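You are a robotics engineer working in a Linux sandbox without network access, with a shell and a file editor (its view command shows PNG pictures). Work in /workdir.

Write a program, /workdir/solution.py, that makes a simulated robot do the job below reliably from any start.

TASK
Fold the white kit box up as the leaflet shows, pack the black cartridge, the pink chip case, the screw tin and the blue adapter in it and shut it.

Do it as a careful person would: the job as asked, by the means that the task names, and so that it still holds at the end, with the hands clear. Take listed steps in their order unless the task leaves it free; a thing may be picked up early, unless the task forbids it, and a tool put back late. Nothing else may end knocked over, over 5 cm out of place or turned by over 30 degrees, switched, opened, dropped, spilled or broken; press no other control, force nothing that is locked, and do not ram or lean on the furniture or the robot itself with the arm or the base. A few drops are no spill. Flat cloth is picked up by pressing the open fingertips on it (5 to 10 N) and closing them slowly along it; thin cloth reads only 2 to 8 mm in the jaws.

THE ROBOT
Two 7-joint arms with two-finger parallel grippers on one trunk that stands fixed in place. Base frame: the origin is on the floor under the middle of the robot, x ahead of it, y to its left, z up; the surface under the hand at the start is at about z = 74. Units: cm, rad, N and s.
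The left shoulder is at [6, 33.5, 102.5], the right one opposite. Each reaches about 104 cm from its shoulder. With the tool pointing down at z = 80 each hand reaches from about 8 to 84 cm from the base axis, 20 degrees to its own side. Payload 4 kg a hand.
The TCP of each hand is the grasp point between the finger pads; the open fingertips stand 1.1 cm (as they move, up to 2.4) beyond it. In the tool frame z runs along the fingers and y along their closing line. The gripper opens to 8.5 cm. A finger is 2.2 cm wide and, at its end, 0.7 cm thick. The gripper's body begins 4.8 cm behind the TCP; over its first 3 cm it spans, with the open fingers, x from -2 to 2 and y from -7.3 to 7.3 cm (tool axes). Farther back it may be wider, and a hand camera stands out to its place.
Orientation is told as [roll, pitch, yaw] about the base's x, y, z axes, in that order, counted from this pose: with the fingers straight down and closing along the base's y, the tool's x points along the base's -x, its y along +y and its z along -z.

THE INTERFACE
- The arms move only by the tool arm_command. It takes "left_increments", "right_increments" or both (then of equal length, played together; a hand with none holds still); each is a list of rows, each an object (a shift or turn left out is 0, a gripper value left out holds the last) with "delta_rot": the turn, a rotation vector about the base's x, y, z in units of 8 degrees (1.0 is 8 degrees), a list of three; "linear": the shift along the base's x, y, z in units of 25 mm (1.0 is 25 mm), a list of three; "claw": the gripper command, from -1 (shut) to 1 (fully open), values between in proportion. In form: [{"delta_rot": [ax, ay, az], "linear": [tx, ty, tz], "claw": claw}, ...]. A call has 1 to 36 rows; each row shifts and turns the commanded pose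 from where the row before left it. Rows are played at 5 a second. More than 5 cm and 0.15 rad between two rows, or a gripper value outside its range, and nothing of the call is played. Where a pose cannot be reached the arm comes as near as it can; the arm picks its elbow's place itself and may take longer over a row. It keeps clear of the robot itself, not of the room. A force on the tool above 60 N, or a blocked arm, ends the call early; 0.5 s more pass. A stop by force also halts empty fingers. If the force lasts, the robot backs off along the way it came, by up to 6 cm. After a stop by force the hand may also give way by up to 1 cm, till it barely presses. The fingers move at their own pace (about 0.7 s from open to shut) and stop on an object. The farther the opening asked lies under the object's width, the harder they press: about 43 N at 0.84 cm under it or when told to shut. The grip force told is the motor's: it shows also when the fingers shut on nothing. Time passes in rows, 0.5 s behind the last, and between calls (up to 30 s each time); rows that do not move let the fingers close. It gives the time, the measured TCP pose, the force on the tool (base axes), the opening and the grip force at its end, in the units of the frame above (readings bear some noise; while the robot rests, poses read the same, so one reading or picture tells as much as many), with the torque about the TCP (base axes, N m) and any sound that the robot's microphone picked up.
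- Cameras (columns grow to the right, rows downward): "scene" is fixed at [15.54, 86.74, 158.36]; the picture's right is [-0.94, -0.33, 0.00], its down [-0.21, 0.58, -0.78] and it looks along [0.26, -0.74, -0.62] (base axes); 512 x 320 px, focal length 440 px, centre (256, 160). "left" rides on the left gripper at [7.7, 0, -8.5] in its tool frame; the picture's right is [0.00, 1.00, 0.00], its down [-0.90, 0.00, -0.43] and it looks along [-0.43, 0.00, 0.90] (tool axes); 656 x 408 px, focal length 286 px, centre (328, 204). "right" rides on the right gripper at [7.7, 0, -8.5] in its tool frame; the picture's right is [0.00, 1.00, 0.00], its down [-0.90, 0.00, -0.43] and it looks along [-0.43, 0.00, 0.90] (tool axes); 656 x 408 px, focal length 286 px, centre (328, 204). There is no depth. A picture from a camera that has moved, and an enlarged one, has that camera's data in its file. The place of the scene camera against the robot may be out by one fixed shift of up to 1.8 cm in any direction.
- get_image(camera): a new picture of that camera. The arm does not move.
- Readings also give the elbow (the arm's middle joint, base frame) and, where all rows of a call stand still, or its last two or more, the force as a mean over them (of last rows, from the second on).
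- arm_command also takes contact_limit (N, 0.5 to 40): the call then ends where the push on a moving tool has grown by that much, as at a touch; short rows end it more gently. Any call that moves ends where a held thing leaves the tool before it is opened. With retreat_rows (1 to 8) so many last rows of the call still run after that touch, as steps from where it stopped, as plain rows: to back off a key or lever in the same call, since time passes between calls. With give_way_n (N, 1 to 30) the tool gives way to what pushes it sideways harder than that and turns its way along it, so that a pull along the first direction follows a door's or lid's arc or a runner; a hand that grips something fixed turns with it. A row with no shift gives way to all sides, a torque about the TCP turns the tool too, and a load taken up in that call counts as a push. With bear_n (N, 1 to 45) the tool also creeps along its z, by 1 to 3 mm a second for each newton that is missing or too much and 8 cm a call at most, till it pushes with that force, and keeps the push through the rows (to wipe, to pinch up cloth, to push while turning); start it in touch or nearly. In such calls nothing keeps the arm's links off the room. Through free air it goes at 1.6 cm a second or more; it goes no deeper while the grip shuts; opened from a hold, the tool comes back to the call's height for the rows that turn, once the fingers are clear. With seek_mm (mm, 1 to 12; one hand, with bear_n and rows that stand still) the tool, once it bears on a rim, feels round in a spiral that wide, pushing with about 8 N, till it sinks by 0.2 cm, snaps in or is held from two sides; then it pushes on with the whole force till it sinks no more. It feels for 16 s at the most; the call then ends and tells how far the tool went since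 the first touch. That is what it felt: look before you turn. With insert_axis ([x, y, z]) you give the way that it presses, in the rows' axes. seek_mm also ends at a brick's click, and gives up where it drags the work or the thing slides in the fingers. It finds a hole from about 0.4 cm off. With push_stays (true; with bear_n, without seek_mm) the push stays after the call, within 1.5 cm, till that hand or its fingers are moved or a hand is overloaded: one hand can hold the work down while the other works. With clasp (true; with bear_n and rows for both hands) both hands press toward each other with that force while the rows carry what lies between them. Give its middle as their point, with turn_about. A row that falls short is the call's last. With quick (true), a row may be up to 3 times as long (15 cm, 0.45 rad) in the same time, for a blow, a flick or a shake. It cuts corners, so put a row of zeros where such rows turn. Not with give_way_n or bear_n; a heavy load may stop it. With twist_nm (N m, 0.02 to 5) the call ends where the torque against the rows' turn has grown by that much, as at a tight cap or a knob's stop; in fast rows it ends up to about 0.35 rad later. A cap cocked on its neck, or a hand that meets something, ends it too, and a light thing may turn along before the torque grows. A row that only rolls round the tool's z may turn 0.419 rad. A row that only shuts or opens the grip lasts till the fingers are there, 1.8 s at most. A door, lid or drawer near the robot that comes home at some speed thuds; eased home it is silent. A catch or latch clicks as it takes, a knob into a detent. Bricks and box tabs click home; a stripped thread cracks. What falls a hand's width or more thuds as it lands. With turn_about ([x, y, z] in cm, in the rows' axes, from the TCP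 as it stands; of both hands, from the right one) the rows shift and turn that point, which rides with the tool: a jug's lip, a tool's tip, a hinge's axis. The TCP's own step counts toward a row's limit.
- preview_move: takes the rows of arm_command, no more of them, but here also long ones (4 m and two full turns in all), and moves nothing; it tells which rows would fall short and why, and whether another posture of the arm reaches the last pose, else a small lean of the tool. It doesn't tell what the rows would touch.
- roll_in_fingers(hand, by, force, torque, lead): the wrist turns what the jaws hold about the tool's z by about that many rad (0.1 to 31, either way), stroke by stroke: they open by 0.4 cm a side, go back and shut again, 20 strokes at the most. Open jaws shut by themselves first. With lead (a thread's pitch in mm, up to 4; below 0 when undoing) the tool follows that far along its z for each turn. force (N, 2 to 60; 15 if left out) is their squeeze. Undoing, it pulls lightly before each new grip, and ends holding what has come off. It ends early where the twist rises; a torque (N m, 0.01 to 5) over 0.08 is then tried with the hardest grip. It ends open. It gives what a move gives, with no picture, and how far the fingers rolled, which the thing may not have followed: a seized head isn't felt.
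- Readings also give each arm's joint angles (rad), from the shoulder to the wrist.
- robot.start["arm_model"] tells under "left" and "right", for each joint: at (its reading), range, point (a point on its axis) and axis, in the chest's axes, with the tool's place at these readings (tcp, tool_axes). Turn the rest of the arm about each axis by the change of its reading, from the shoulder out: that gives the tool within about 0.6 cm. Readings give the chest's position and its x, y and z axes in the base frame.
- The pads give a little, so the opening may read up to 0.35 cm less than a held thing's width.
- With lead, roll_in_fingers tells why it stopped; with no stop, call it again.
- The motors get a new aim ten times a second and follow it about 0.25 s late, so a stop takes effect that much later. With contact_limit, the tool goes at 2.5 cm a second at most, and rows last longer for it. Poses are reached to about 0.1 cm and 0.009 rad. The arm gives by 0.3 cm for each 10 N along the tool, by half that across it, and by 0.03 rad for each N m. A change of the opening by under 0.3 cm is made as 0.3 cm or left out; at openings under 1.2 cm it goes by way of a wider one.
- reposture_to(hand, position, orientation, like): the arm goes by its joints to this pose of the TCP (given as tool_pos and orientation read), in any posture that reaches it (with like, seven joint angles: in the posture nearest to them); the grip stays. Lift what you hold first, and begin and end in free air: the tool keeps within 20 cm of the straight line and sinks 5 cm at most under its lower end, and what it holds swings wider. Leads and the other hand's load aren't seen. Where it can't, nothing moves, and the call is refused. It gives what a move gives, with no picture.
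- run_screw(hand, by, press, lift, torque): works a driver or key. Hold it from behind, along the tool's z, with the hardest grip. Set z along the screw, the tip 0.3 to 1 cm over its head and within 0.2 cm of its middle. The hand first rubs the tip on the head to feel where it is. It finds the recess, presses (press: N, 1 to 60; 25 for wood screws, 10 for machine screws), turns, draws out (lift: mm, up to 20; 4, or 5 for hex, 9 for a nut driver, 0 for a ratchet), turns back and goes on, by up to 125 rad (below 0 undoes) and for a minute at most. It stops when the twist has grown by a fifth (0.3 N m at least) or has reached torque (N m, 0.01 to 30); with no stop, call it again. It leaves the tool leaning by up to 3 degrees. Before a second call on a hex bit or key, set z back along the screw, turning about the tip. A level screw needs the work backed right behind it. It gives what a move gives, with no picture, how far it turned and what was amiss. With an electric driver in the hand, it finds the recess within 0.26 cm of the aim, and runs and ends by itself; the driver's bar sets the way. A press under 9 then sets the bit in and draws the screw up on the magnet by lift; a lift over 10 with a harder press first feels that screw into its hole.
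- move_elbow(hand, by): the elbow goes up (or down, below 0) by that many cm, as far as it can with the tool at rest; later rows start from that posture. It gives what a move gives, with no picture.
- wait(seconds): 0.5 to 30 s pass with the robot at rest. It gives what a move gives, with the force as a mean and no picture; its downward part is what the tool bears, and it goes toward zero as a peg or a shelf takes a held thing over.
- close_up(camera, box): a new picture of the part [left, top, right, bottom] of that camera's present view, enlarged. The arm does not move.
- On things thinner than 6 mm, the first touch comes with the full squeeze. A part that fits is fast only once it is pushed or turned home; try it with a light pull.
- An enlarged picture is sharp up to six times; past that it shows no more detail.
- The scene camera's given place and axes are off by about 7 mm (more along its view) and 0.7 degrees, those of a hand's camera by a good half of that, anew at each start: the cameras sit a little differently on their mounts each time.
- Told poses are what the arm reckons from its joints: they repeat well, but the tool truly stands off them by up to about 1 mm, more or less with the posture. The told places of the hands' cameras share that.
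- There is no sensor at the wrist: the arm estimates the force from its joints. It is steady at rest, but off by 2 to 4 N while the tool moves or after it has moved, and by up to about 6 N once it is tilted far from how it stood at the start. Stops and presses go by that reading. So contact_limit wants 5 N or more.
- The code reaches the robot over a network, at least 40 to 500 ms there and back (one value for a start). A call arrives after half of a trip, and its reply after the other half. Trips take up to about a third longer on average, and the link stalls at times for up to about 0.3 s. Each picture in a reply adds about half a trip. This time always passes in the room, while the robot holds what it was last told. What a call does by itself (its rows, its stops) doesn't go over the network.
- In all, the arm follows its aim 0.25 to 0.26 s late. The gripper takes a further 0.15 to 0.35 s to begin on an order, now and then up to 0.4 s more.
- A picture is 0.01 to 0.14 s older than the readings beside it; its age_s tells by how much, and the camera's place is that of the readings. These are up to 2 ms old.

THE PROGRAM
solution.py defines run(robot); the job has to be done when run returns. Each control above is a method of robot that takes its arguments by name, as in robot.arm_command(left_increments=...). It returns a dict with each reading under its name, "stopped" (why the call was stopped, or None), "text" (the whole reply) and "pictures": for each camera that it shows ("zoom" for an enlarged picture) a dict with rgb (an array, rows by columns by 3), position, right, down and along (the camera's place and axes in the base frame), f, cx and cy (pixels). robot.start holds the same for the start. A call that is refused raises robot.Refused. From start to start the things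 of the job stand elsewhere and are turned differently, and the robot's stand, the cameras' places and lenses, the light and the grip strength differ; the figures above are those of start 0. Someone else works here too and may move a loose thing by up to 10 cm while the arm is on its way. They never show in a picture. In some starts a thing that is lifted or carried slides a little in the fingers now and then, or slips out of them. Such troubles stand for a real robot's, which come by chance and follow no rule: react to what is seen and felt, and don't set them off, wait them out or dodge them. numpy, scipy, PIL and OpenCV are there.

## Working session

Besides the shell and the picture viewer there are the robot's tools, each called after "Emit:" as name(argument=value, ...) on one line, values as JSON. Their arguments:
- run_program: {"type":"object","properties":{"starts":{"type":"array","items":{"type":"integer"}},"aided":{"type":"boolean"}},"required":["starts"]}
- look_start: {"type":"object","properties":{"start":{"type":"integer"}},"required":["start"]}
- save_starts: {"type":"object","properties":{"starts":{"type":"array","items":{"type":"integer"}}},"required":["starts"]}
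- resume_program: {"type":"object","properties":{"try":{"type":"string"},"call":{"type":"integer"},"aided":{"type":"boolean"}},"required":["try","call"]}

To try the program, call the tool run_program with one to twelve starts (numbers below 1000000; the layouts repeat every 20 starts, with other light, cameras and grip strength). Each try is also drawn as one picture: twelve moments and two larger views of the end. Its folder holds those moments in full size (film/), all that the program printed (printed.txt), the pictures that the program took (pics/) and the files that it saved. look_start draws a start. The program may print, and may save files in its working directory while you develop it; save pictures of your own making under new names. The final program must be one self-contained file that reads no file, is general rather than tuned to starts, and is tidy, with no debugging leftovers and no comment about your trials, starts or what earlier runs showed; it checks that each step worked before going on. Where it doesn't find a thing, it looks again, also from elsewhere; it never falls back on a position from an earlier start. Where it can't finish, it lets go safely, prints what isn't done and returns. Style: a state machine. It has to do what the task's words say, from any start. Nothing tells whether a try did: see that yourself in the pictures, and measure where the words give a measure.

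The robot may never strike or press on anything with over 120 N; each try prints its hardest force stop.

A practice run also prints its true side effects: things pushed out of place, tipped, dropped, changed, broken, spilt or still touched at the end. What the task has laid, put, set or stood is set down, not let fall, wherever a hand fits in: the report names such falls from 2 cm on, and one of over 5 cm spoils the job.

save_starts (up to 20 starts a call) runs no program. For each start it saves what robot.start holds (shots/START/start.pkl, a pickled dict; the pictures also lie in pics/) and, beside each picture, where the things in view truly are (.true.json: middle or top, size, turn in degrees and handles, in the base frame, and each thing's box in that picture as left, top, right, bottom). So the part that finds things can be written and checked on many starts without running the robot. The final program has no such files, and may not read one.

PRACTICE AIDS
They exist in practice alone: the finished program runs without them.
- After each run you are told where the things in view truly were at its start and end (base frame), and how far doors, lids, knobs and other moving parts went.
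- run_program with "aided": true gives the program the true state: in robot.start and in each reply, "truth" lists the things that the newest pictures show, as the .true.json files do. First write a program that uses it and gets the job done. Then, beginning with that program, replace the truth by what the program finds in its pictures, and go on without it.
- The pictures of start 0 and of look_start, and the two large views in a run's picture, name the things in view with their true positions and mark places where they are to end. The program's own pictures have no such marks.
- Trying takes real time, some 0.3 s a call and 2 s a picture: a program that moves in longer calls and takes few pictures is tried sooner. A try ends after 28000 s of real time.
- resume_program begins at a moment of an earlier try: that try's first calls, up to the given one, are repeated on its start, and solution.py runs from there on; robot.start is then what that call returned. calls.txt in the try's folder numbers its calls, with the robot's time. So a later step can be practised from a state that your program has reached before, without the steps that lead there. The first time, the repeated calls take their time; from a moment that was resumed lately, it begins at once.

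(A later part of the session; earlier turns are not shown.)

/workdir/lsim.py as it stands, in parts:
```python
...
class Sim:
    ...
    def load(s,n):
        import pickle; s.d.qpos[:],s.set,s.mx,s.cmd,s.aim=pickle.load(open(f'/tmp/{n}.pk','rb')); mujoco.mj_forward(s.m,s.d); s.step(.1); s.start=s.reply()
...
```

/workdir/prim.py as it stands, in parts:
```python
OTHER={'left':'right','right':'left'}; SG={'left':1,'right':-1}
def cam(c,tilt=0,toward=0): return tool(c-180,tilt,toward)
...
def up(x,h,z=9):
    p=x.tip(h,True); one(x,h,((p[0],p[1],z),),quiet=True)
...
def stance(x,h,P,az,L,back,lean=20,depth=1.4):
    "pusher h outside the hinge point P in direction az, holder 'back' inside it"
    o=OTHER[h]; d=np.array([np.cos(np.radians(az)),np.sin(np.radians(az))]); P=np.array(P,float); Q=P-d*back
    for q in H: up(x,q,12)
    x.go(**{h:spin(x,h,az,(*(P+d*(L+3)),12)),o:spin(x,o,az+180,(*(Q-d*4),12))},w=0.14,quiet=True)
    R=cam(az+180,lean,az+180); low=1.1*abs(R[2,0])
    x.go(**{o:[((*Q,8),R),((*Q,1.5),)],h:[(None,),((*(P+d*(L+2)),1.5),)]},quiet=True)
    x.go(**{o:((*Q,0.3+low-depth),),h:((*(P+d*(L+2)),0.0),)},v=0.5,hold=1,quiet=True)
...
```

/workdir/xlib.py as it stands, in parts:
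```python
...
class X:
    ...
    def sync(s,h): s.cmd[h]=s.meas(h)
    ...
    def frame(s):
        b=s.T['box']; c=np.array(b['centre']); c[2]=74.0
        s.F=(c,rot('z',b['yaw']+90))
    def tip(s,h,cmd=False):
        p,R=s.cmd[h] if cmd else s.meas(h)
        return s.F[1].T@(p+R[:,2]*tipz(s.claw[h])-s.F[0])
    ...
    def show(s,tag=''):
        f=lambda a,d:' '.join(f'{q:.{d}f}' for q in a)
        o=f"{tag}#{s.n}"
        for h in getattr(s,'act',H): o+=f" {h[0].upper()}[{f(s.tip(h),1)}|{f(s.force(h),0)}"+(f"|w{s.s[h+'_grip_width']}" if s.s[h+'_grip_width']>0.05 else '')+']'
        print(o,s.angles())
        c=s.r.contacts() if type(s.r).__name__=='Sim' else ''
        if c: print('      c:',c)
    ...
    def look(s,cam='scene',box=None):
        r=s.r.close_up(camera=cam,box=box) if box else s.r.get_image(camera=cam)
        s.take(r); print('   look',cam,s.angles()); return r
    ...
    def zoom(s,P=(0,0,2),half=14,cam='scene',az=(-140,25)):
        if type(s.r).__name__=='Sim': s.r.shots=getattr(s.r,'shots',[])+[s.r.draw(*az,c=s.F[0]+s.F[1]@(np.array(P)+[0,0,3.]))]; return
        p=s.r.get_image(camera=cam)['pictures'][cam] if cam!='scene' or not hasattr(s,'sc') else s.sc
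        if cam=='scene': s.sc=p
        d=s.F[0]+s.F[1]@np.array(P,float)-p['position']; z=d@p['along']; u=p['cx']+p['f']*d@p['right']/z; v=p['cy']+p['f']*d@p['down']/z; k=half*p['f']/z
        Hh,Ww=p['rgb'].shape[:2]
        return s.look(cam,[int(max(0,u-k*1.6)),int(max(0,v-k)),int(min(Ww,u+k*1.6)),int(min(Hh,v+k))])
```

```bash
cd /workdir; cat lsim.py
```

```text
"""My own rough model of the blank and two floating grippers, built from measurements."""
import mujoco, numpy as np, sys, cv2, copy
from scipy.spatial.transform import Rotation as Ro
from scipy.spatial import ConvexHull
R0=np.diag([-1.,1,-1])
def mir(P): return [(u,-v) for u,v in P]
def sym(P): return P+mir(P)[::-1]
# name: parent, hinge point, axis, outlines (flat coords), crease length
PAN={'box':(None,(0,0),None,[sym([(7.41,8.65),(-6.45,8.65)]),sym([(-6.45,2.95),(-7.41,2.95)]),[(-6.45,6.7),(-6.45,8.65),(-7.41,8.65),(-7.41,6.7)],[(-6.45,-6.7),(-6.45,-8.65),(-7.41,-8.65),(-7.41,-6.7)],sym([(-6.98,8.65),(-7.41,8.65)])],0),
 'front wall':('box',(-7.41,0),(0,1),[sym([(-7.41,8.65),(-8.0,8.9),(-11.85,8.9)])],17.3),
 'wall top':('front wall',(-11.71,0),(0,1),[sym([(-11.71,8.45),(-12.4,8.45)])],16.9),
 'inner wall':('wall top',(-12.4,0),(0,1),[sym([(-12.4,8.45),(-16.55,8.2)]),[(-16.5,3.05),(-16.85,3.2),(-16.85,6.4),(-16.5,6.55)],mir([(-16.5,3.05),(-16.85,3.2),(-16.85,6.4),(-16.5,6.55)])],16.9),
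 'back wall':('box',(7.41,0),(0,-1),[sym([(7.41,8.72),(11.85,8.72)])],17.3),
 'lid':('back wall',(11.7,0),(0,-1),[sym([(11.7,8.33),(25.6,8.33)])],16.6),
 'lid flap':('lid',(25.51,0),(0,-1),[sym([(25.51,7.8),(28.95,6.6)])],15.6)}
for n,s in (('left',1),('right',-1)):
    m=(lambda P:P) if s>0 else mir
    PAN[n+' side']=('box',(0,8.65*s),(s,0),[m([(-7.2,8.65),(7.2,8.65),(7.2,13.0),(-7.2,13.0)])],14.4)
    PAN[n+' front ear']=(n+' side',(-7.06,10.85*s),(0,1),[m([(-7.06,9.0),(-12.7,9.0),(-12.7,11.85),(-10.7,12.85),(-7.06,12.85)])],3.85)
    PAN[n+' back ear']=(n+' side',(7.06,10.85*s),(0,-1),[m([(7.06,9.0),(12.15,9.0),(12.15,11.85),(10.15,12.85),(7.06,12.85)])],3.85)
    PAN[n+' lid wing']=('lid',(18.6,8.22*s),(s,0),[m([(12.35,8.22),(12.5,8.95),(13.1,9.75),(14.0,10.5),(16.3,11.72),(23.55,11.72),(24.95,8.22)])],12.6)
def f(a): return ' '.join(f'{x:.6f}' for x in np.ravel(a))
def circ(y,z,r,n=8): return [(y+r*np.cos(a),z+r*np.sin(a)) for a in np.arange(n)*2*np.pi/n]
def prism(P,w): return [(x,y,z) for y,z in P for x in (-w,w)]
def cyl(r,z0,z1): return [(x,y,z) for x,y in circ(0,0,r,12) for z in (z0,z1)]
def cube(lo,hi): return [(x,y,z) for x in (lo[0],hi[0]) for y in (lo[1],hi[1]) for z in (lo[2],hi[2])]
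ITEMS={'black cartridge':(4.6,5.8,1.8),'pink chip case':(3.8,5.6,2.0),'screw tin':(4.4,4.4,2.1),'blue adapter':(3.4,5.4,1.7)}
class Refused(Exception): pass
class Sim:
    Refused=Refused
    def __init__(s,box=(43,0,0),items=None,mu=0.45,my=0.011,keep=0.56,err=(0,0,0)):
        s.mesh={}; s.my=my; s.keep=keep; s.err=np.array(err,float)
        def geom(name,V,kind):
            s.mesh[name]=np.array(V,float)/100
            return f'<geom name="{name}" type="mesh" mesh="{name}" class="{kind}"/>'
        def panel(n):
            par,h,ax,out,L=PAN[n]; h=np.array(h,float)
            g=''.join(geom(f'{n}|{i}',[(u-h[0],v-h[1],z) for u,v in P for z in (-.15,.15)],'card') for i,P in enumerate(out))
            k=''.join(panel(c) for c in PAN if PAN[c][0]==n)
            if par is None: return f'<body name="{n}" pos="{box[0]/100} {box[1]/100} .7415" euler="0 0 {np.radians(box[2])}"><joint type="free" damping="1e-4" armature="2e-5"/>{g}{k}</body>'
            return f'<body name="{n}" pos="{f((h-PAN[par][1])/100)} 0"><joint name="{n}" axis="{ax[0]} {ax[1]} 0" damping="{L*1.5e-4}" armature="2e-5"/>{g}{k}</body>'
        W=panel('box'); eq=''; act=''; exc=''
        for h,p in (('left',(52,15,101)),('right',(49,-23,103))):
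            g=geom(h+' palm',prism([(1.5,-4.8),(-1.5,-4.8),(4,-7.8),(-4,-7.8)],1.4)+cyl(3.75,-9.6,-14),h)+geom(h+' wrist',cyl(4.3,-14,-34),h)+geom(h+' plug',cube((-5.3,-1.6,-12),(-3,1.6,-8.3)),h)+geom(h+' camera',cube((6.3,-1.6,-11.8),(10.2,1.6,-7.9)),h)+geom(h+' vision',cube((3,-4.6,-17.5),(8.3,4.6,-13.5)),h)
            for sg,t in ((1,'a'),(-1,'b')):
                M=lambda P:[(sg*y,z) for y,z in P]; n=h+t; J=lambda q,d:f'<joint name="{n}{q}" axis="{sg*d} 0 0" armature="1e-3" damping=".02"/>'
                g+=f'<body pos="0 {sg*.0132} -.0775">{J("0",1)}'+geom(n+' link',prism(M(circ(0,0,.6)+circ(1.9,2.2,.6)),1.9)+prism(M(circ(3.7,4.4,.6)),1.4),h)
                g+=f'<body pos="0 {sg*.037} .044">{J("1",-1)}'+geom(n+' back',prism(M([(-.1,3.85),(.35,3.85),(.5,3.4)]+circ(0,0,.55)+circ(1.8,-.65,.5)),.72),h)+geom(n+' pad',prism(M([(-.76,.7),(-.12,.7),(-.12,4.45),(-.76,4.45)]),1.1),h+'pad')+'</body></body>'
                g+=f'<body pos="0 {sg*.0306} -.0835">{J("2",1)}'+geom(n+' driver',prism(M(circ(0,0,.8)+circ(3.15,-.37,.5)+circ(2.5,1,.5)),.55),h)+f'<body pos="0 {sg*.0315} -.0037">{J("3",-1)}'+geom(n+' coupler',prism(M(circ(0,0,.55)+circ(.6,4.75,.55)),1.35),h)+'</body></body>'
                for q,c in (('1',1),('2',.93),('3',.2)): eq+=f'<joint joint1="{n}{q}" joint2="{n}0" polycoef="0 {c} 0 0 0"/>'
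            eq+=f'<joint joint1="{h}b0" joint2="{h}a0"/>'; act+=f'<position joint="{h}a0" kp="100" kv="2" forcerange="-4.5 4.5"/>'
            W+=f'<body name="{h}" pos="{f(np.array(p)/100)}" quat="0 0 1 0"><freejoint name="{h}"/><inertial pos="0 0 0" mass="2" diaginertia=".02 .02 .02"/>{g}</body>'
        for n,(u,v,a) in (items or {}).items():
            d=np.array(ITEMS[n])/2
            W+=f'<body name="{n}" pos="{u/100} {v/100} {.7401+d[2]/100}" euler="0 0 {np.radians(a)}"><freejoint/>'+geom(n,cyl(d[0],-d[2],d[2]) if 'tin' in n else cube(-d,d),'item')+'</body>'
        xml=f'''<mujoco><compiler angle="radian"/><option timestep=".002" integrator="implicitfast" cone="elliptic" impratio="10"/><default><geom solref=".005 1" solimp=".99 .999 .0005" friction="{mu}"/><equality solref=".005 1" solimp=".99 .999 .001"/>
        <default class="card"><geom density="150" contype="1" conaffinity="7"/></default><default class="item"><geom density="700" contype="1" conaffinity="7"/></default>
        <default class="left"><geom density="10" contype="2" conaffinity="5" friction=".6"/><default class="leftpad"><geom friction=".75"/></default></default><default class="right"><geom density="10" contype="4" conaffinity="3" friction=".6"/><default class="rightpad"><geom friction=".75"/></default></default></default>
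        <asset>{''.join(f'<mesh name="{n}" vertex="{f(V)}"/>' for n,V in s.mesh.items())}</asset><worldbody><geom name="table" type="plane" size="2 2 1" pos="0 0 .74" contype="1" conaffinity="7"/>{W}</worldbody><equality>{eq}</equality><actuator>{act}</actuator></mujoco>'''
        s.m=m=mujoco.MjModel.from_xml_string(xml); s.d=d=mujoco.MjData(m); mujoco.mj_forward(m,d)
        s.hn=[n for n in PAN if PAN[n][0]]; s.ji=np.array([m.joint(n).id for n in s.hn]); s.qi=m.jnt_qposadr[s.ji]; s.L=np.array([PAN[n][4] for n in s.hn])
        s.set=np.zeros(len(s.hn)); s.mx=np.zeros(len(s.hn)); s.t=0
        s.cmd={h:[d.body(h).xpos.copy()*100,R0.copy(),1.] for h in ('left','right')}; s.aim=copy.deepcopy(s.cmd); s.F={h:np.zeros(6) for h in s.cmd}; s.touch={}
        s.crease(); s.start=s.reply()
    def crease(s):
        q=np.degrees(s.d.qpos[s.qi]); s.mx=np.maximum(s.mx,abs(q)); g=lambda a:np.maximum(.3*a,s.keep*(a-11))
        s.set=np.maximum(s.set,np.where(q>0,g(abs(q)),-1e9)); dl=np.maximum(4,s.mx-g(s.mx)); s.set=np.minimum(s.set,q+np.maximum(dl*.6,3))
        s.m.jnt_stiffness[s.ji]=s.my*s.L/np.radians(dl); s.m.qpos_spring[s.qi]=np.radians(s.set)
    def step(s,T,to=None):
        n=int(round(T/.01)); a0=copy.deepcopy(s.aim); to=to or s.aim; m,d=s.m,s.d
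        rv={h:Ro.from_matrix(to[h][1]@a0[h][1].T).as_rotvec() for h in a0}
        for k in range(1,n+1):
            s.crease()
            for i,h in enumerate(a0):
                t=k/n; p=a0[h][0]+(to[h][0]-a0[h][0])*t; R=Ro.from_rotvec(rv[h]*t).as_matrix()@a0[h][1]; c=a0[h][2]+(to[h][2]-a0[h][2])*t
                s.aim[h]=[p,R,c]; b=d.body(h); Q=b.xmat.reshape(3,3); j=m.jnt_dofadr[m.joint(h).id]
                e=(p+s.err)/100-b.xpos; F=e*np.array([1400,1400,2400]); Tq=30*Ro.from_matrix(R@Q.T).as_rotvec(); s.F[h]=-np.r_[F,Tq]
                d.xfrc_applied[b.id]=np.r_[F+[0,0,9.81*m.body_subtreemass[b.id]]-80*(d.qvel[j:j+3]-(to[h][0]-a0[h][0])/100/T),Tq-1.2*(Q@d.qvel[j+3:j+6]-rv[h]/T)]
                d.ctrl[i]=np.arctan2(3.7,4.4)-np.arcsin((4.26*(c+1)/2-.56)/5.75)
            mujoco.mj_step(m,d,5)
            if k%5==0:
                w=np.zeros(6)
                for i in range(d.ncon):
                    a,b=sorted(m.geom(g).name.split('|')[0] for g in d.contact[i].geom)
                    if 'table' in (a,b) and not ('pad' in a or 'camera' in a or 'coupler' in a or 'vision' in a): continue
                    mujoco.mj_contactForce(m,d,i,w)
                    if w[0]>.2: s.touch[a+'/'+b]=max(s.touch.get(a+'/'+b,0),w[0])
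        s.t+=T
    def reply(s,stop=None):
        r={'stopped':stop,'text':'','clock':s.t,'pictures':{}}; d=s.d
        for h in s.cmd:
            b=d.body(h); r[h+'_tool_pos']=list(b.xpos*100-s.err); r[h+'_orientation']=list(Ro.from_matrix(b.xmat.reshape(3,3)@R0).as_euler('xyz')); r[h+'_force']=list(s.F[h][:3]); r[h+'_torque']=list(s.F[h][3:])
            r[h+'_grip_width']=round(max(0,2*(.56+5.75*np.sin(np.arctan2(3.7,4.4)-d.joint(h+'a0').qpos[0]))),2)
        T=[{'name':'white kit box '+n,'now':float(np.degrees(d.qpos[q]))} for n,q in zip(s.hn,s.qi)]
        for n in ['box']+[n for n in ITEMS if n in s.mesh]:
            b=d.body(n); R=b.xmat.reshape(3,3); T.append({'name':'white kit box' if n=='box' else n,'centre':list(b.xpos*100),'yaw':np.degrees(np.arctan2(R[1,0],R[0,0]))-90*(n=='box'),'tilt':int(np.degrees(np.arccos(min(1,R[2,2]))))})
        r['truth']=T; return r
    def arm_command(s,left_increments=None,right_increments=None,contact_limit=None,**k):
        rows={h:r for h,r in (('left',left_increments),('right',right_increments)) if r}; stop=None; F0=copy.deepcopy(s.F)
        for i in range(len(next(iter(rows.values())))):
            for h,r in rows.items():
                r=r[i]; c=s.cmd[h]; s.cmd[h]=[c[0]+2.5*np.array(r.get('linear',[0,0,0])),Ro.from_rotvec(np.radians(8)*np.array(r.get('delta_rot',[0,0,0]),float)).as_matrix()@c[1],r.get('claw',c[2])]
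            s.step(.2,copy.deepcopy(s.cmd))
            if any(np.linalg.norm(s.F[h][:3])>60 or (contact_limit and np.linalg.norm((s.F[h]-F0[h])[:3])>contact_limit) for h in rows):
                stop='force'
                for h in rows: s.cmd[h][0]=s.d.body(h).xpos*100-s.err; s.aim[h][0]=s.cmd[h][0].copy()
                break
        s.step(.3); return s.reply(stop)
    def save(s,n):
        import pickle; pickle.dump((s.d.qpos.copy(),s.set,s.mx,s.cmd,s.aim),open(f'/tmp/{n}.pk','wb'))
    def load(s,n):
        import pickle; s.d.qpos[:],s.set,s.mx,s.cmd,s.aim=pickle.load(open(f'/tmp/{n}.pk','rb')); mujoco.mj_forward(s.m,s.d); s.step(.1); s.start=s.reply()
    def wait(s,seconds): s.step(min(seconds,2)); return s.reply()
    def contacts(s):
        t=s.touch; s.touch={}; return ' '.join(f'{k}:{v:.0f}' for k,v in t.items() if v>(25 if any(q in k for q in (' pad','a back','b back')) else 4 if not any(q in k for q in ('coupler','link','palm','camera','plug','vision','wrist','driver')) else 0)).replace('left','L').replace('right','R')
    def draw(s,az,el,c=None,k=13,size=(440,360)):
        c=s.d.body('box').xpos*100+[0,0,5] if c is None else np.array(c); az,el=np.radians([az,el])
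        e=np.array([np.cos(az)*np.cos(el),np.sin(az)*np.cos(el),np.sin(el)]); r=np.array([-np.sin(az),np.cos(az),0]); u=np.cross(e,r)
        im=np.full((size[1],size[0],3),(120,160,200),'u1'); Z=np.full(im.shape[:2],-1e9); yy,xx=np.mgrid[:size[1],:size[0]]
        for gi,(n,V) in enumerate(s.mesh.items()):
            b=s.d.body(s.m.geom(n).bodyid[0]); P=(V@b.xmat.reshape(3,3).T+b.xpos)*100-c; Q=np.c_[size[0]/2+k*P@r,size[1]/2-k*P@u,P@e]; Hh=ConvexHull(P)
            col=np.array((255,255,255)) if '|' in n else np.array((90,200,90)) if n in ITEMS else np.array((150,90,60) if n[0]=='l' else (70,70,160))
            if '|' in n: col=col-np.array([(hash(n.split('|')[0])>>q)%50 for q in (0,8,16)])
            for t,q in zip(Hh.simplices,Hh.equations):
                if q[:3]@e<1e-3: continue
                M=np.zeros(Z.shape,'u1'); cv2.fillConvexPoly(M,np.round(Q[t,:2]*16).astype('i4'),1,shift=4); I=np.nonzero(M)
                z=-(q[3]+(q[:3]@r)*(xx[I]-size[0]/2)/k-(q[:3]@u)*(yy[I]-size[1]/2)/k)/(q[:3]@e); z=np.clip(z,Q[t,2].min(),Q[t,2].max()); ok=z>Z[I]; I=(I[0][ok],I[1][ok]); Z[I]=z[ok]; im[I]=col*(.68+.3*q[:3]@[.35,.45,.8])
        return im
if __name__=='__main__':
    import solution
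    r=Sim(**eval('dict('+(sys.argv[1] if len(sys.argv)>1 else '')+')')); solution.run(r)
    if getattr(r,'shots',None):
        S=r.shots; S+=[S[0]*0]*(-len(S)%3); cv2.imwrite('v/a.png',np.vstack([np.hstack(S[i:i+3]) for i in range(0,len(S),3)]))
```

View /workdir/start0/pics/000_scene.png

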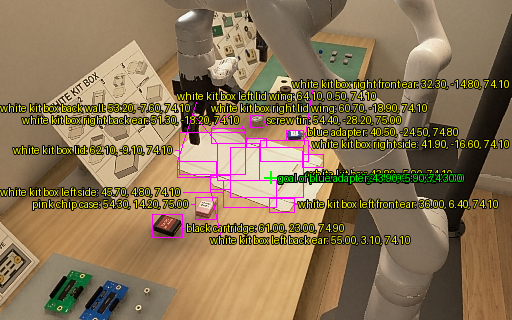

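View /workdir/runs/027_start2/pics/153_zoom.png

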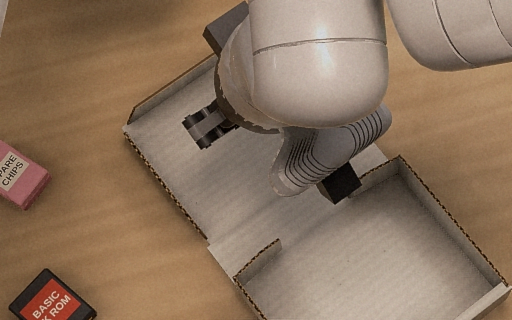

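```bash
cd /workdir; python3 maps.py; cp v/a.png v/maps.png; python3 -c "
import json
d=json.load(open('shots/2/pics/000_scene.true.json')); d=d if isinstance(d,list) else d.get('things',d)
for t in d: print(t)
"
```

```text
{'left': {'at': [-0.03403, 0.56095, -0.69324, 1.33012, 0.35448, 1.37497, 2.48989], 'range': [[-3.05433, 3.05433], [-2.19911, 2.19911], [-3.05433, 3.05433], [0.03491, 2.53073], [-3.05433, 3.05433], [-2.04204, 2.04204], [-3.05433, 3.05433]], 'point': [[6.0, 33.0, -12.84], [5.98, 33.54, 0.0], [17.15, 34.56, 17.81], [28.0, 34.43, 35.84], [43.93, 21.54, 31.99], [52.19, 15.23, 29.91], [52.17, 15.24, 13.17]], 'axis': [[0.0, 0.0, -1.0], [-0.0341, 0.9994, 0.0], [0.5317, 0.0181, 0.8467], [0.5146, 0.7872, -0.34], [0.7801, -0.5944, -0.1955], [0.6061, 0.7954, 0.0004], [-0.0005, 0.0009, -1.0]], 'slides': [False, False, False, False, False, False, False], 'tcp': [52.16, 15.25, -1.04], 'tool_axes': [[-1.0, -0.0005, 0.0005], [-0.0005, 1.0, 0.0009], [-0.0005, 0.0009, -1.0]]}, 'right': {'at': [-0.45221, 0.562, -1.1205, 1.47725, 0.50772, 1.41703, 2.4569], 'range': [[-3.05433, 3.05433], [-2.19911, 2.19911], [-3.05433, 3.05433], [0.03491, 2.53073], [-3.05433, 3.05433], [-2.04204, 2.04204], [-3.05433, 3.05433]], 'point': [[6.0, -33.0, -12.84], [5.77, -33.48, 0.0], [15.57, -38.96, 17.8], [25.34, -43.39, 35.91], [41.0, -29.92, 33.05], [49.1, -23.29, 31.44], [49.12, -23.28, 14.7]], 'axis': [[0.0, 0.0, 1.0], [0.437, 0.8995, 0.0], [-0.4793, 0.2329, -0.8462], [-0.4951, 0.7244, 0.4798], [-0.7663, -0.6243, 0.1519], [-0.6318, 0.7752, -0.0009], [-0.0016, -0.0001, 1.0]], 'slides': [False, False, False, False, False, False, False], 'tcp': [49.14, -23.27, 0.49], 'tool_axes': [[-1.0, 0.0009, -0.0016], [0.0009, 1.0, 0.0001], [0.0016, 0.0001, -1.0]]}}
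{'name': 'white kit box', 'centre': [40.0, 1.7, 74.1], 'size': [17.3, 14.8, 0.3], 'yaw': -70.0, 'tilt': 0, 'foot_top_z': [74.0, 74.3], 'box': [212, 152, 287, 224]}
{'name': 'black cartridge', 'centre': [42.4, 26.7, 74.9], 'size': [4.6, 5.8, 1.8], 'yaw': -58.0, 'tilt': 0, 'foot_top_z': [74.0, 75.8], 'box': [153, 191, 178, 216]}
{'name': 'white kit box inside', 'top': [40.1, 1.7, 74.3], 'size': [14.6, 11.1], 'yaw': -70.0}
{'name': 'pink chip case', 'centre': [55.3, 27.5, 75.0], 'size': [3.8, 5.6, 2.0], 'yaw': -51.0, 'tilt': 0, 'foot_top_z': [74.0, 76.0], 'box': [143, 155, 165, 175]}
{'name': 'screw tin', 'centre': [43.1, -23.8, 75.0], 'size': [4.4, 4.4, 2.1], 'yaw': 172.0, 'tilt': 0, 'foot_top_z': [74.0, 76.1], 'box': [317, 145, 332, 160]}
{'name': 'blue adapter', 'centre': [32.4, -21.6, 74.8], 'size': [3.4, 5.4, 1.7], 'yaw': 5.0, 'tilt': 0, 'foot_top_z': [74.0, 75.7], 'box': [321, 179, 340, 194]}
{'name': 'white kit box right side', 'centre': [43.6, -8.5, 74.1], 'moves': 'turns', 'axis': [-0.94, -0.34, 0.0], 'pivot': [42.9, -6.5, 74.1], 'now': 0.0, 'shut_open': [90.0, 0.0], 'box': [258, 146, 297, 188]}
{'name': 'white kit box right back ear', 'centre': [52.6, -5.3, 74.1], 'handles': [[54.1, -4.3, 74.1]], 'moves': 'turns', 'axis': [0.34, -0.94, 0.0], 'pivot': [50.3, -6.2, 74.1], 'now': 0.0, 'shut_open': [90.0, 0.0], 'box': [249, 136, 268, 152]}
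{'name': 'white kit box right front ear', 'centre': [34.4, -11.8, 74.1], 'handles': [[32.3, -12.1, 74.1]], 'moves': 'turns', 'axis': [-0.34, 0.94, 0.0], 'pivot': [37.0, -10.9, 74.1], 'now': -0.0, 'shut_open': [90.0, 0.0], 'box': [287, 180, 306, 201]}
{'name': 'joystick cover', 'centre': [44.5, -38.0, 76.3], 'size': [15.2, 10.6, 4.7], 'yaw': -88.0, 'tilt': 0, 'foot_top_z': [74.0, 78.7], 'box': [335, 111, 396, 159]}
{'name': 'white kit box right lid wing', 'centre': [61.1, -1.2, 74.1], 'handles': [[62.4, -1.9, 74.1]], 'moves': 'turns', 'axis': [-0.94, -0.34, 0.0], 'pivot': [60.3, 0.2, 74.1], 'now': 0.0, 'shut_open': [90.0, 0.0], 'box': [223, 111, 249, 141]}
{'name': 'white kit box left back ear', 'centre': [45.3, 15.0, 74.1], 'handles': [[47.3, 14.8, 74.1]], 'moves': 'turns', 'axis': [0.34, -0.94, 0.0], 'pivot': [43.0, 14.3, 74.1], 'now': 0.0, 'shut_open': [90.0, 0.0], 'box': [194, 174, 211, 193]}
{'name': 'white kit box left lid wing', 'centre': [54.5, 17.3, 74.1], 'handles': [[55.0, 18.6, 74.1]], 'moves': 'turns', 'axis': [0.94, 0.34, 0.0], 'pivot': [54.8, 15.7, 74.1], 'now': 0.0, 'shut_open': [90.0, 0.0], 'box': [175, 142, 203, 173]}
{'name': 'white kit box back wall', 'centre': [49.0, 4.9, 74.1], 'moves': 'turns', 'axis': [0.34, -0.94, 0.0], 'pivot': [47.0, 4.2, 74.1], 'now': -0.0, 'shut_open': [90.0, 0.0], 'box': [203, 142, 256, 185]}
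{'name': 'white kit box left side', 'centre': [36.3, 11.9, 74.1], 'moves': 'turns', 'axis': [0.94, 0.34, 0.0], 'pivot': [37.1, 9.8, 74.1], 'now': 0.0, 'shut_open': [90.0, 0.0], 'box': [200, 186, 240, 232]}
{'name': 'fire button', 'centre': [32.5, -34.5, 75.4], 'size': [2.9, 2.9, 2.8], 'yaw': -90.0, 'tilt': 0, 'foot_top_z': [74.0, 76.8], 'box': [365, 168, 376, 178]}
```

View /workdir/v/maps.png

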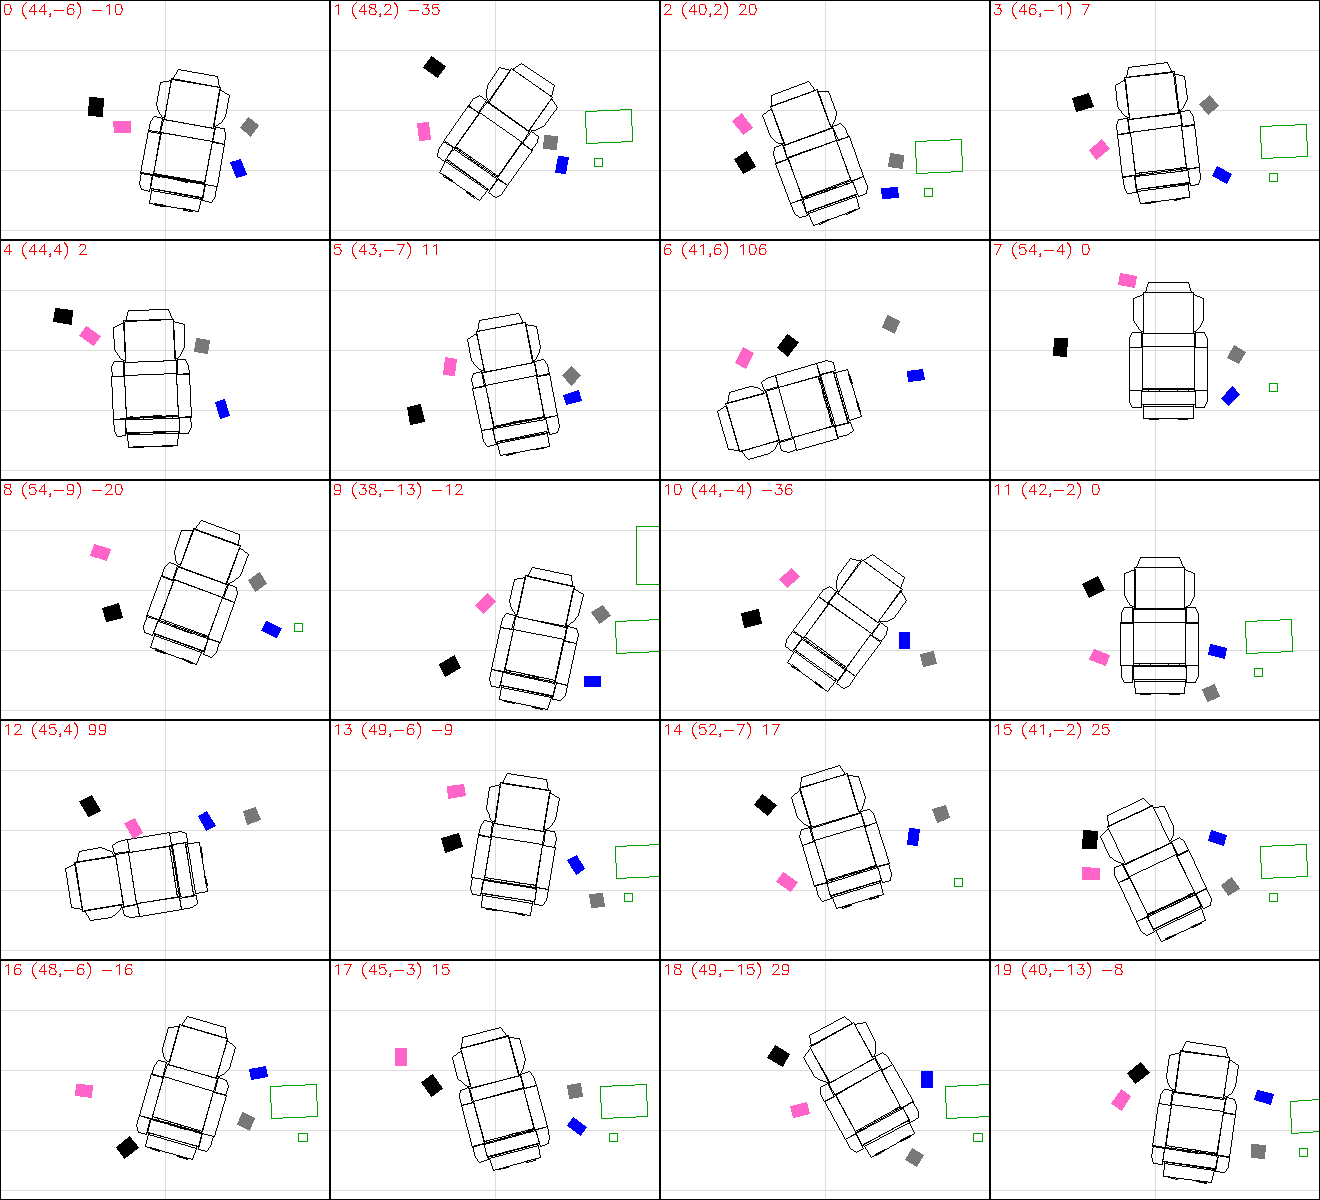

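```bash
cd /workdir; cat > e.py <<'EOF'
def lidpt(B,L,r,off=0.15):
    d=lambda a:np.array([np.cos(np.radians(a)),np.sin(np.radians(a))])
    return np.array([7.41,0.15])+4.29*d(B)+r*d(B+L)+off*d(B+L-90)
def lid_up(x,h):
    o=OTHER[h]
    stance(x,h,(25.51,0),0,0.15,28.0,lean=25)
    def at(p,push=0): return ((p[0]+1.1-push,0,max(p[1],-0.03)),)
    def go(W,**k): x.go(**{h:W},**k)
    go([((25.66+1.1,0,-0.03),),((25.66+1.1-0.7,0,-0.03),)],v=0.4,hold=1)
    go([at(lidpt(a,a*0.1,13.96)-[0,0.2],0.7) for a in np.linspace(0,20,5)[1:]],v=0.8,hold=2)
    go([at(lidpt(a,a*0.1,13.96)-[0,0.2],0.6) for a in np.linspace(20,42,5)[1:]],v=0.8,hold=5)
    p=lidpt(35,0,13.96)
    go([at(p,-1.5),((28.5,0,8),),((28.5,0,1.5),)],v=1.5,hold=2)
    go([at(lidpt(a,0,r)) for a,r in ((5,13.9),(15,12.5),(25,12),(40,12),(55,12),(70,12),(85,12))],v=1.0,hold=2)
    go([at(lidpt(90,a,12)) for a in (5,10,20)],v=1.0,hold=10)
    x.zoom((3,0,6))
    go([at(lidpt(80,0,12)),at(lidpt(50,0,12)),at(lidpt(40,0,15))],v=1.5,hold=3)
    x.zoom((3,0,6))
def run(robot):
    x=X(robot); x.look(); x.frame()
    for q in H: up(x,q,13); x.sync(q)
    lid_up(x,'left')
    for q in H: up(x,q,16)
    x.zoom((3,0,6))
EOF
./mk e.py
```

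```text
(no output)
```

Emit:
resume_program(try="027_start2", call=112, aided=true)

```text
start 2: the program ran to its end; ended at 370 s after 21 calls; force stops 0; side effects: none; picture: runs/028_start2/film.png
truly, at the start (base frame, cm): white kit box middle [40.0, 1.7, 74.1], turned -70.0 degrees; black cartridge middle [42.4, 26.7, 74.9], turned -58.0 degrees; white kit box inside top [40.1, 1.7, 74.3], turned -70.0 degrees; pink chip case middle [55.3, 27.5, 75.0], turned -51.0 degrees; screw tin middle [43.1, -23.8, 75.0], turned 172.0 degrees; blue adapter middle [32.4, -21.6, 74.8], turned 5.0 degrees; white kit box right side middle [43.6, -8.5, 74.1], turned to 0.0 degrees (shut 90.0, open 0.0); white kit box right back ear middle [52.6, -5.3, 74.1], turned to 0.0 degrees (shut 90.0, open 0.0); white kit box right front ear middle [34.4, -11.8, 74.1], turned to -0.0 degrees (shut 90.0, open 0.0); joystick cover middle [44.5, -38.0, 76.3], turned -88.0 degrees; white kit box right lid wing middle [61.1, -1.2, 74.1], turned to 0.0 degrees (shut 90.0, open 0.0); white kit box left back ear middle [45.3, 15.0, 74.1], turned to 0.0 degrees (shut 90.0, open 0.0); white kit box left lid wing middle [54.5, 17.3, 74.1], turned to 0.0 degrees (shut 90.0, open 0.0); white kit box back wall middle [49.0, 4.9, 74.1], turned to -0.0 degrees (shut 90.0, open 0.0); white kit box left side middle [36.3, 11.9, 74.1], turned to 0.0 degrees (shut 90.0, open 0.0); fire button middle [32.5, -34.5, 75.4], turned -90.0 degrees
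truly, at the end (base frame, cm): white kit box middle [35.9, 0.8, 74.1], turned -70.0 degrees; black cartridge middle [42.4, 26.7, 74.9], turned -58.0 degrees; white kit box inside top [36.1, 0.9, 74.3], turned -70.0 degrees; pink chip case middle [55.3, 27.5, 75.0], turned -51.0 degrees; screw tin middle [43.1, -23.8, 75.0], turned 172.0 degrees; white kit box lid flap middle [58.0, 9.0, 81.2], turned to 99.8 degrees (shut 90.0, open 0.0); white kit box wall top middle [29.2, -1.6, 78.5], turned to 88.3 degrees (shut 90.0, open 0.0); white kit box lid middle [52.9, 7.1, 77.1], turned to 18.2 degrees (shut 90.0, open 0.0); white kit box inner wall middle [29.6, -1.5, 76.4], turned to 90.7 degrees (shut 90.0, open 0.0); white kit box front wall middle [28.9, -1.8, 76.3], turned to 89.3 degrees (shut 90.0, open 0.0); white kit box right lid wing middle [55.4, -0.8, 78.7], turned to 85.6 degrees (shut 90.0, open 0.0); white kit box left lid wing middle [49.6, 14.8, 78.7], turned to 84.4 degrees (shut 90.0, open 0.0); white kit box left front ear middle [27.2, 3.9, 76.3], turned to 89.5 degrees (shut 90.0, open 0.0); white kit box right side middle [38.9, -7.3, 76.3], turned to 89.4 degrees (shut 90.0, open 0.0); white kit box left side middle [32.9, 8.9, 76.3], turned to 89.8 degrees (shut 90.0, open 0.0); white kit box right back ear middle [45.1, -2.5, 76.3], turned to 81.4 degrees (shut 90.0, open 0.0)
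truly, parts that move: white kit box right side turns from 90 (shut) to 0 (open) degrees: 0 at the start, 0 to 90.2 on the way, 89.4 at the end; white kit box right back ear turns from 90 (shut) to 0 (open) degrees: 0 at the start, 0 to 81.4 on the way, 81.4 at the end; white kit box right front ear turns from 90 (shut) to 0 (open) degrees: -0 at the start, -0 to -0 on the way, -0 at the end; white kit box right lid wing turns from 90 (shut) to 0 (open) degrees: 0 at the start, 0 to 154.4 on the way, 85.6 at the end; white kit box left back ear turns from 90 (shut) to 0 (open) degrees: 0 at the start, 0 to 82.5 on the way, 82.5 at the end; white kit box left lid wing turns from 90 (shut) to 0 (open) degrees: 0 at the start, 0 to 152 on the way, 84.4 at the end; white kit box back wall turns from 90 (shut) to 0 (open) degrees: -0 at the start, -0.1 to 4.3 on the way, 4.3 at the end; white kit box left side turns from 90 (shut) to 0 (open) degrees: 0 at the start, 0 to 90.3 on the way, 89.8 at the end
   look scene SL=90 SR=90 bl=82 br=81 T=88 I=91 wl=84 fp=100 box(35.9 0.8 74.2 y-70 t0)
#9 L[26.7 0.0 0.2|7 2 -0] fl=90 F=89 box(0.0 0.0 0.1 y-70 t0)
#10 L[25.2 0.1 6.7|6 -0 1] L=13
#11 L[20.9 -0.0 12.8|0 1 -1] B=3
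#12 L[28.5 0.0 1.6|1 2 -1] L=6
#13 L[10.1 0.0 16.4|-0 3 -1] B=4 L=18 box(0.0 0.1 0.1 y-70 t0)
#14 L[4.6 0.0 15.8|1 1 -2] 
   look scene 
#16 L[23.3 0.0 12.4|-1 3 -2] 
   look scene 
   look scene wr=86 box(0.0 0.0 0.1 y-70 t0)
```

View /workdir/runs/028_start2/film.png

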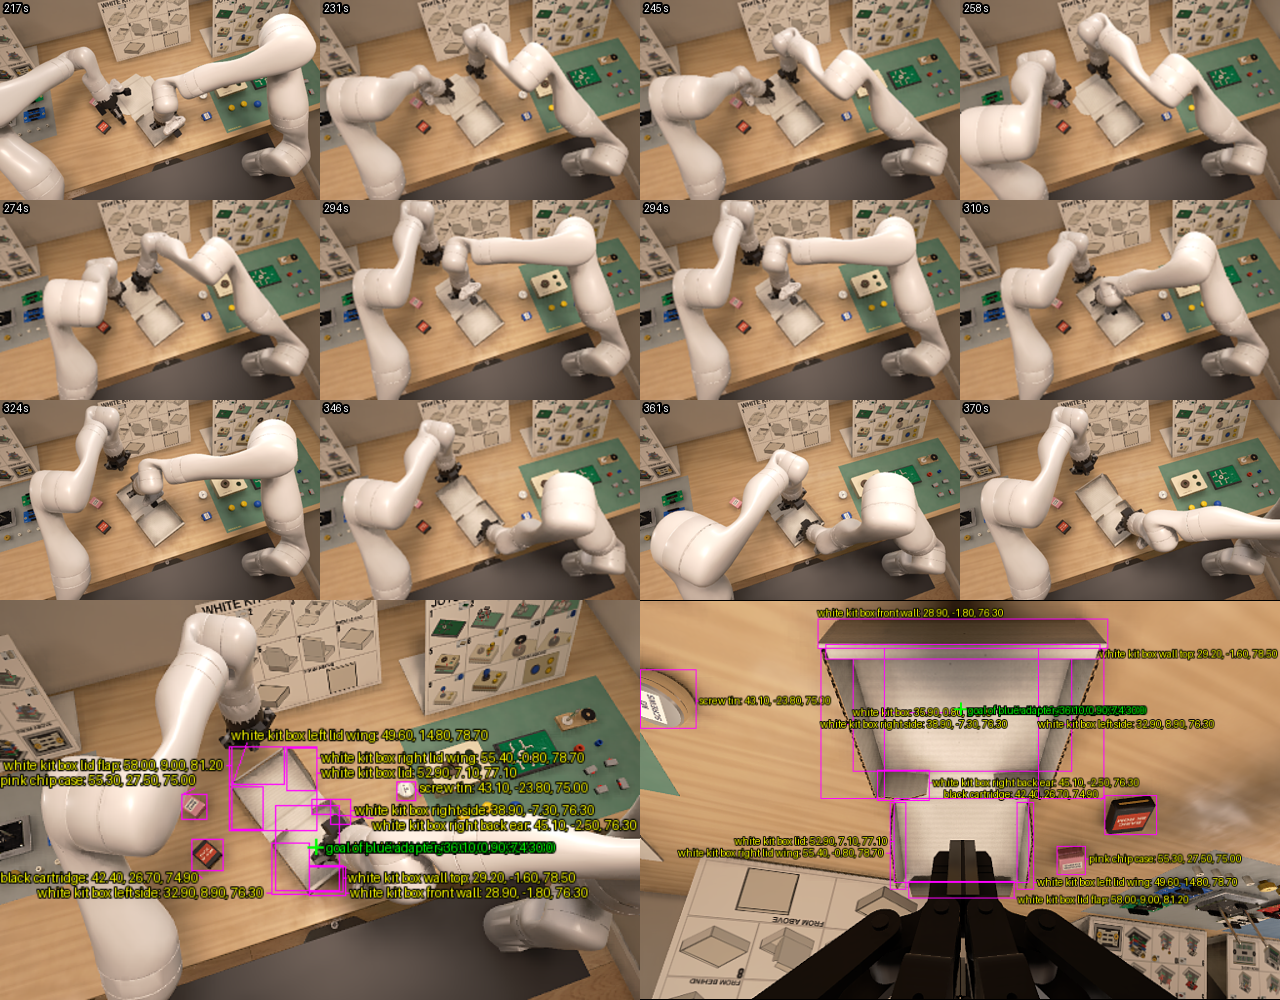

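```bash
cd /workdir; cat > e.py <<'EOF'
def lidpt(B,L,r,off=0.15):
    d=lambda a:np.array([np.cos(np.radians(a)),np.sin(np.radians(a))])
    return np.array([7.41,0.15])+4.29*d(B)+r*d(B+L)+off*d(B+L-90)
def run(robot):
    x=X(robot); x.look('right'); x.frame()
    for q in H: x.sync(q)
    h,o='left','right'
    R=cam(180,30,180)
    x.go(right=[((-7.4,0,9),R),((-7.4,0,5.6),)],left=[((30,0,12),cam(0,20,0)),((30,0,1.5),)])
    x.go(right=((-7.4,0,4.1),),v=0.5,hold=1)
    def go(P,lean=20,**k):
        x.go(left=[((u+1.1*np.cos(np.radians(lean)),0,z-1.1*np.sin(np.radians(lean))),cam(0,lean,0)) for u,z in P],quiet=True,**k); x.look('right'); x.show()
    go([(26,2),(23,3.5),(20,5)],v=1)
    go([(17,6),(15,6.5)],v=1)
    go([(13,7),(11.5,7.5)],v=1)
    go([(10,8)],v=1)
    go([(8,8.5)],v=1)
    go([(6,8.7)],15,v=1)
    x.zoom((3,0,6))
    go([(4,8.5)],10,v=1)
    go([(2,7.5)],0,v=1)
    x.zoom((3,0,6))
EOF
./mk e.py
```

```text
(no output)
```

Emit:
resume_program(try="028_start2", call=131, aided=true)

```text
start 2: the program ran to its end; ended at 390 s after 22 calls; force stops 1, the hardest at 60 N; side effects: kit box front is still touched; kit box roll is still touched; kit box lid is still touched; picture: runs/029_start2/film.png
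truly, at the start (base frame, cm): white kit box middle [40.0, 1.7, 74.1], turned -70.0 degrees; black cartridge middle [42.4, 26.7, 74.9], turned -58.0 degrees; white kit box inside top [40.1, 1.7, 74.3], turned -70.0 degrees; pink chip case middle [55.3, 27.5, 75.0], turned -51.0 degrees; screw tin middle [43.1, -23.8, 75.0], turned 172.0 degrees; blue adapter middle [32.4, -21.6, 74.8], turned 5.0 degrees; white kit box right side middle [43.6, -8.5, 74.1], turned to 0.0 degrees (shut 90.0, open 0.0); white kit box right back ear middle [52.6, -5.3, 74.1], turned to 0.0 degrees (shut 90.0, open 0.0); white kit box right front ear middle [34.4, -11.8, 74.1], turned to -0.0 degrees (shut 90.0, open 0.0); joystick cover middle [44.5, -38.0, 76.3], turned -88.0 degrees; white kit box right lid wing middle [61.1, -1.2, 74.1], turned to 0.0 degrees (shut 90.0, open 0.0); white kit box left back ear middle [45.3, 15.0, 74.1], turned to 0.0 degrees (shut 90.0, open 0.0); white kit box left lid wing middle [54.5, 17.3, 74.1], turned to 0.0 degrees (shut 90.0, open 0.0); white kit box back wall middle [49.0, 4.9, 74.1], turned to -0.0 degrees (shut 90.0, open 0.0); white kit box left side middle [36.3, 11.9, 74.1], turned to 0.0 degrees (shut 90.0, open 0.0); fire button middle [32.5, -34.5, 75.4], turned -90.0 degrees
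truly, at the end (base frame, cm): white kit box middle [33.2, -0.2, 74.2], turned -72.0 degrees; black cartridge middle [42.4, 26.7, 74.9], turned -58.0 degrees; white kit box inside top [33.4, -0.1, 74.3], turned -72.0 degrees; pink chip case middle [55.3, 27.5, 75.0], turned -51.0 degrees; screw tin middle [43.1, -23.8, 75.0], turned 172.0 degrees; blue adapter middle [32.4, -21.6, 74.8], turned 5.0 degrees; white kit box wall top middle [26.6, -2.4, 78.5], turned to 88.2 degrees (shut 90.0, open 0.0); white kit box lid middle [41.2, 2.5, 82.8], turned to 81.8 degrees (shut 90.0, open 0.0); white kit box front wall middle [26.2, -2.5, 76.3], turned to 90.7 degrees (shut 90.0, open 0.0); white kit box lid flap middle [37.3, 1.2, 88.2], turned to 99.7 degrees (shut 90.0, open 0.0); white kit box left lid wing middle [37.0, 10.0, 82.4], turned to 82.6 degrees (shut 90.0, open 0.0); white kit box right lid wing middle [42.3, -6.0, 82.4], turned to 84.2 degrees (shut 90.0, open 0.0); white kit box back wall middle [42.0, 2.8, 75.3], turned to 31.1 degrees (shut 90.0, open 0.0); white kit box left back ear middle [37.9, 8.0, 76.3], turned to 90.7 degrees (shut 90.0, open 0.0); white kit box right back ear middle [41.8, -3.9, 76.3], turned to 92.0 degrees (shut 90.0, open 0.0); white kit box right side middle [36.0, -8.4, 76.3], turned to 89.1 degrees (shut 90.0, open 0.0)
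truly, parts that move: white kit box right side turns from 90 (shut) to 0 (open) degrees: 0 at the start, 0 to 90.1 on the way, 89.1 at the end; white kit box right back ear turns from 90 (shut) to 0 (open) degrees: 0 at the start, 0 to 92 on the way, 92 at the end; white kit box right front ear turns from 90 (shut) to 0 (open) degrees: -0 at the start, -0 to -0 on the way, -0 at the end; white kit box right lid wing turns from 90 (shut) to 0 (open) degrees: 0 at the start, 0 to 85.7 on the way, 84.2 at the end; white kit box left back ear turns from 90 (shut) to 0 (open) degrees: 0 at the start, 0 to 90.7 on the way, 90.7 at the end; white kit box left lid wing turns from 90 (shut) to 0 (open) degrees: 0 at the start, 0 to 84.4 on the way, 82.6 at the end; white kit box back wall turns from 90 (shut) to 0 (open) degrees: -0 at the start, -0.3 to 31.1 on the way, 31.1 at the end; white kit box left side turns from 90 (shut) to 0 (open) degrees: 0 at the start, 0 to 90.2 on the way, 89.7 at the end
   look right SL=90 SR=89 bl=82 br=81 F=89 T=88 B=4 L=18 wr=86 fp=100 box(35.9 0.9 74.1 y-70 t0)
#2 L[30.0 -0.0 1.4|0 0 0] R[-7.4 -0.1 4.6|1 -0 12] wl=84 box(-0.2 -0.0 0.1 y-70 t0)
#3 R[-7.3 -0.1 4.6|-6 -5 46] F=91
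   look right B=-0 L=42
#5 L[21.7 -0.1 5.2|11 1 7] 
   look right L=64
#7 L[17.6 -0.1 8.3|19 3 30] 
   look right B=20 L=68
#9 L[12.7 -0.2 7.3|2 -1 -4] 
   look right B=24 L=77 box(-0.2 -0.0 0.2 y-70 t1)
#11 L[11.1 -0.1 7.6|6 2 -2] 
   look right bl=86 br=88 B=26 L=85 box(-0.2 -0.0 0.4 y-70 t2)
#13 L[9.6 -0.1 8.4|12 2 1] 
   look right bl=89 br=91 B=27 box(-0.2 -0.0 0.8 y-70 t5)
#15 L[9.0 -0.1 9.3|25 2 10] 
   look scene L=84 box(-0.3 0.0 0.7 y-70 t5)
  ! ['stopped in row 2 (right hand): the force on the tool passed its limit at 60 N (the readings are from after the stop); the commanded pose is now the measured one']
   look right bl=83 br=82 box(-0.8 -0.0 0.6 y-70 t3)
#18 L[8.6 -0.2 9.5|1 0 0] 
   look right bl=91 br=92 B=30 L=82 wl=83 wr=84 box(-2.9 -0.1 0.2 y-72 t0)
#20 L[6.6 -0.3 9.1|46 0 16] 
   look scene
```

```bash
cd /workdir; tail -8 runs/028_start2/calls.txt
cat > e.py <<'EOF'
def lidpt(B,L,r,off=0.15):
    d=lambda a:np.array([np.cos(np.radians(a)),np.sin(np.radians(a))])
    return np.array([7.41,0.15])+4.29*d(B)+r*d(B+L)+off*d(B+L-90)
def run(robot):
    x=X(robot); x.look('right'); x.frame()
    h,o='left','right'
    R=cam(180,20,180)
    x.go(right=[((-8,0,9),R),((-8,0,5.6),)],left=[((30,0,12),cam(0,0,0)),((30,0,2.5),)])
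    x.go(right=[((-8,0,3.5),),((-7.6,0,3.4),)],v=0.5,hold=1)
    def go(P,look=True,**k):
        x.go(left=[((p[0]+1.1*np.cos(np.radians(lean)),0,p[1]-1.1*np.sin(np.radians(lean))),cam(0,lean,0)) for p,lean in P],quiet=True,**k)
        if look: x.look('right')
        x.show()
    def edge(a,lean,drop=1.8):
        l=np.radians(lean); return (lidpt(0.25*a,0.75*a,13.96)-drop*np.array([np.sin(l),np.cos(l)]),lean)
    go([edge(22,0,2.2),edge(32,5),edge(42,12),edge(52,20)],v=1)
    go([edge(62,28)]+[(lidpt(0.25*a,0.75*a,12),35) for a in (72,82,92)],v=1,hold=5)
    go([(lidpt(23,69,r),35) for r in (9,6)],v=1)
    go([(lidpt(23,69,r),35) for r in (3,1.0)],v=1)
    go([(lidpt(b,92-b+0.5*(b-23),1.0)-[0.4,0],35) for b in (30,40,50)],v=0.6)
    go([(lidpt(b,40,1.0)-[0.4,0],l) for b,l in ((60,28),(70,20),(80,12),(90,10))],v=0.6,hold=15)
    x.zoom((3,0,6))
    go([(lidpt(b,40,1.0),l) for b,l in ((70,20),(50,35))]+[((16,4),35)],v=1,hold=5)
    x.zoom((3,0,6))
EOF
./mk e.py
```

```text
126 360.5 s arm_command
127 360.8 s get_image
128 361.1 s close_up
129 365.4 s arm_command
130 365.7 s close_up
131 366.9 s arm_command
132 369.4 s arm_command
133 369.7 s close_up
```

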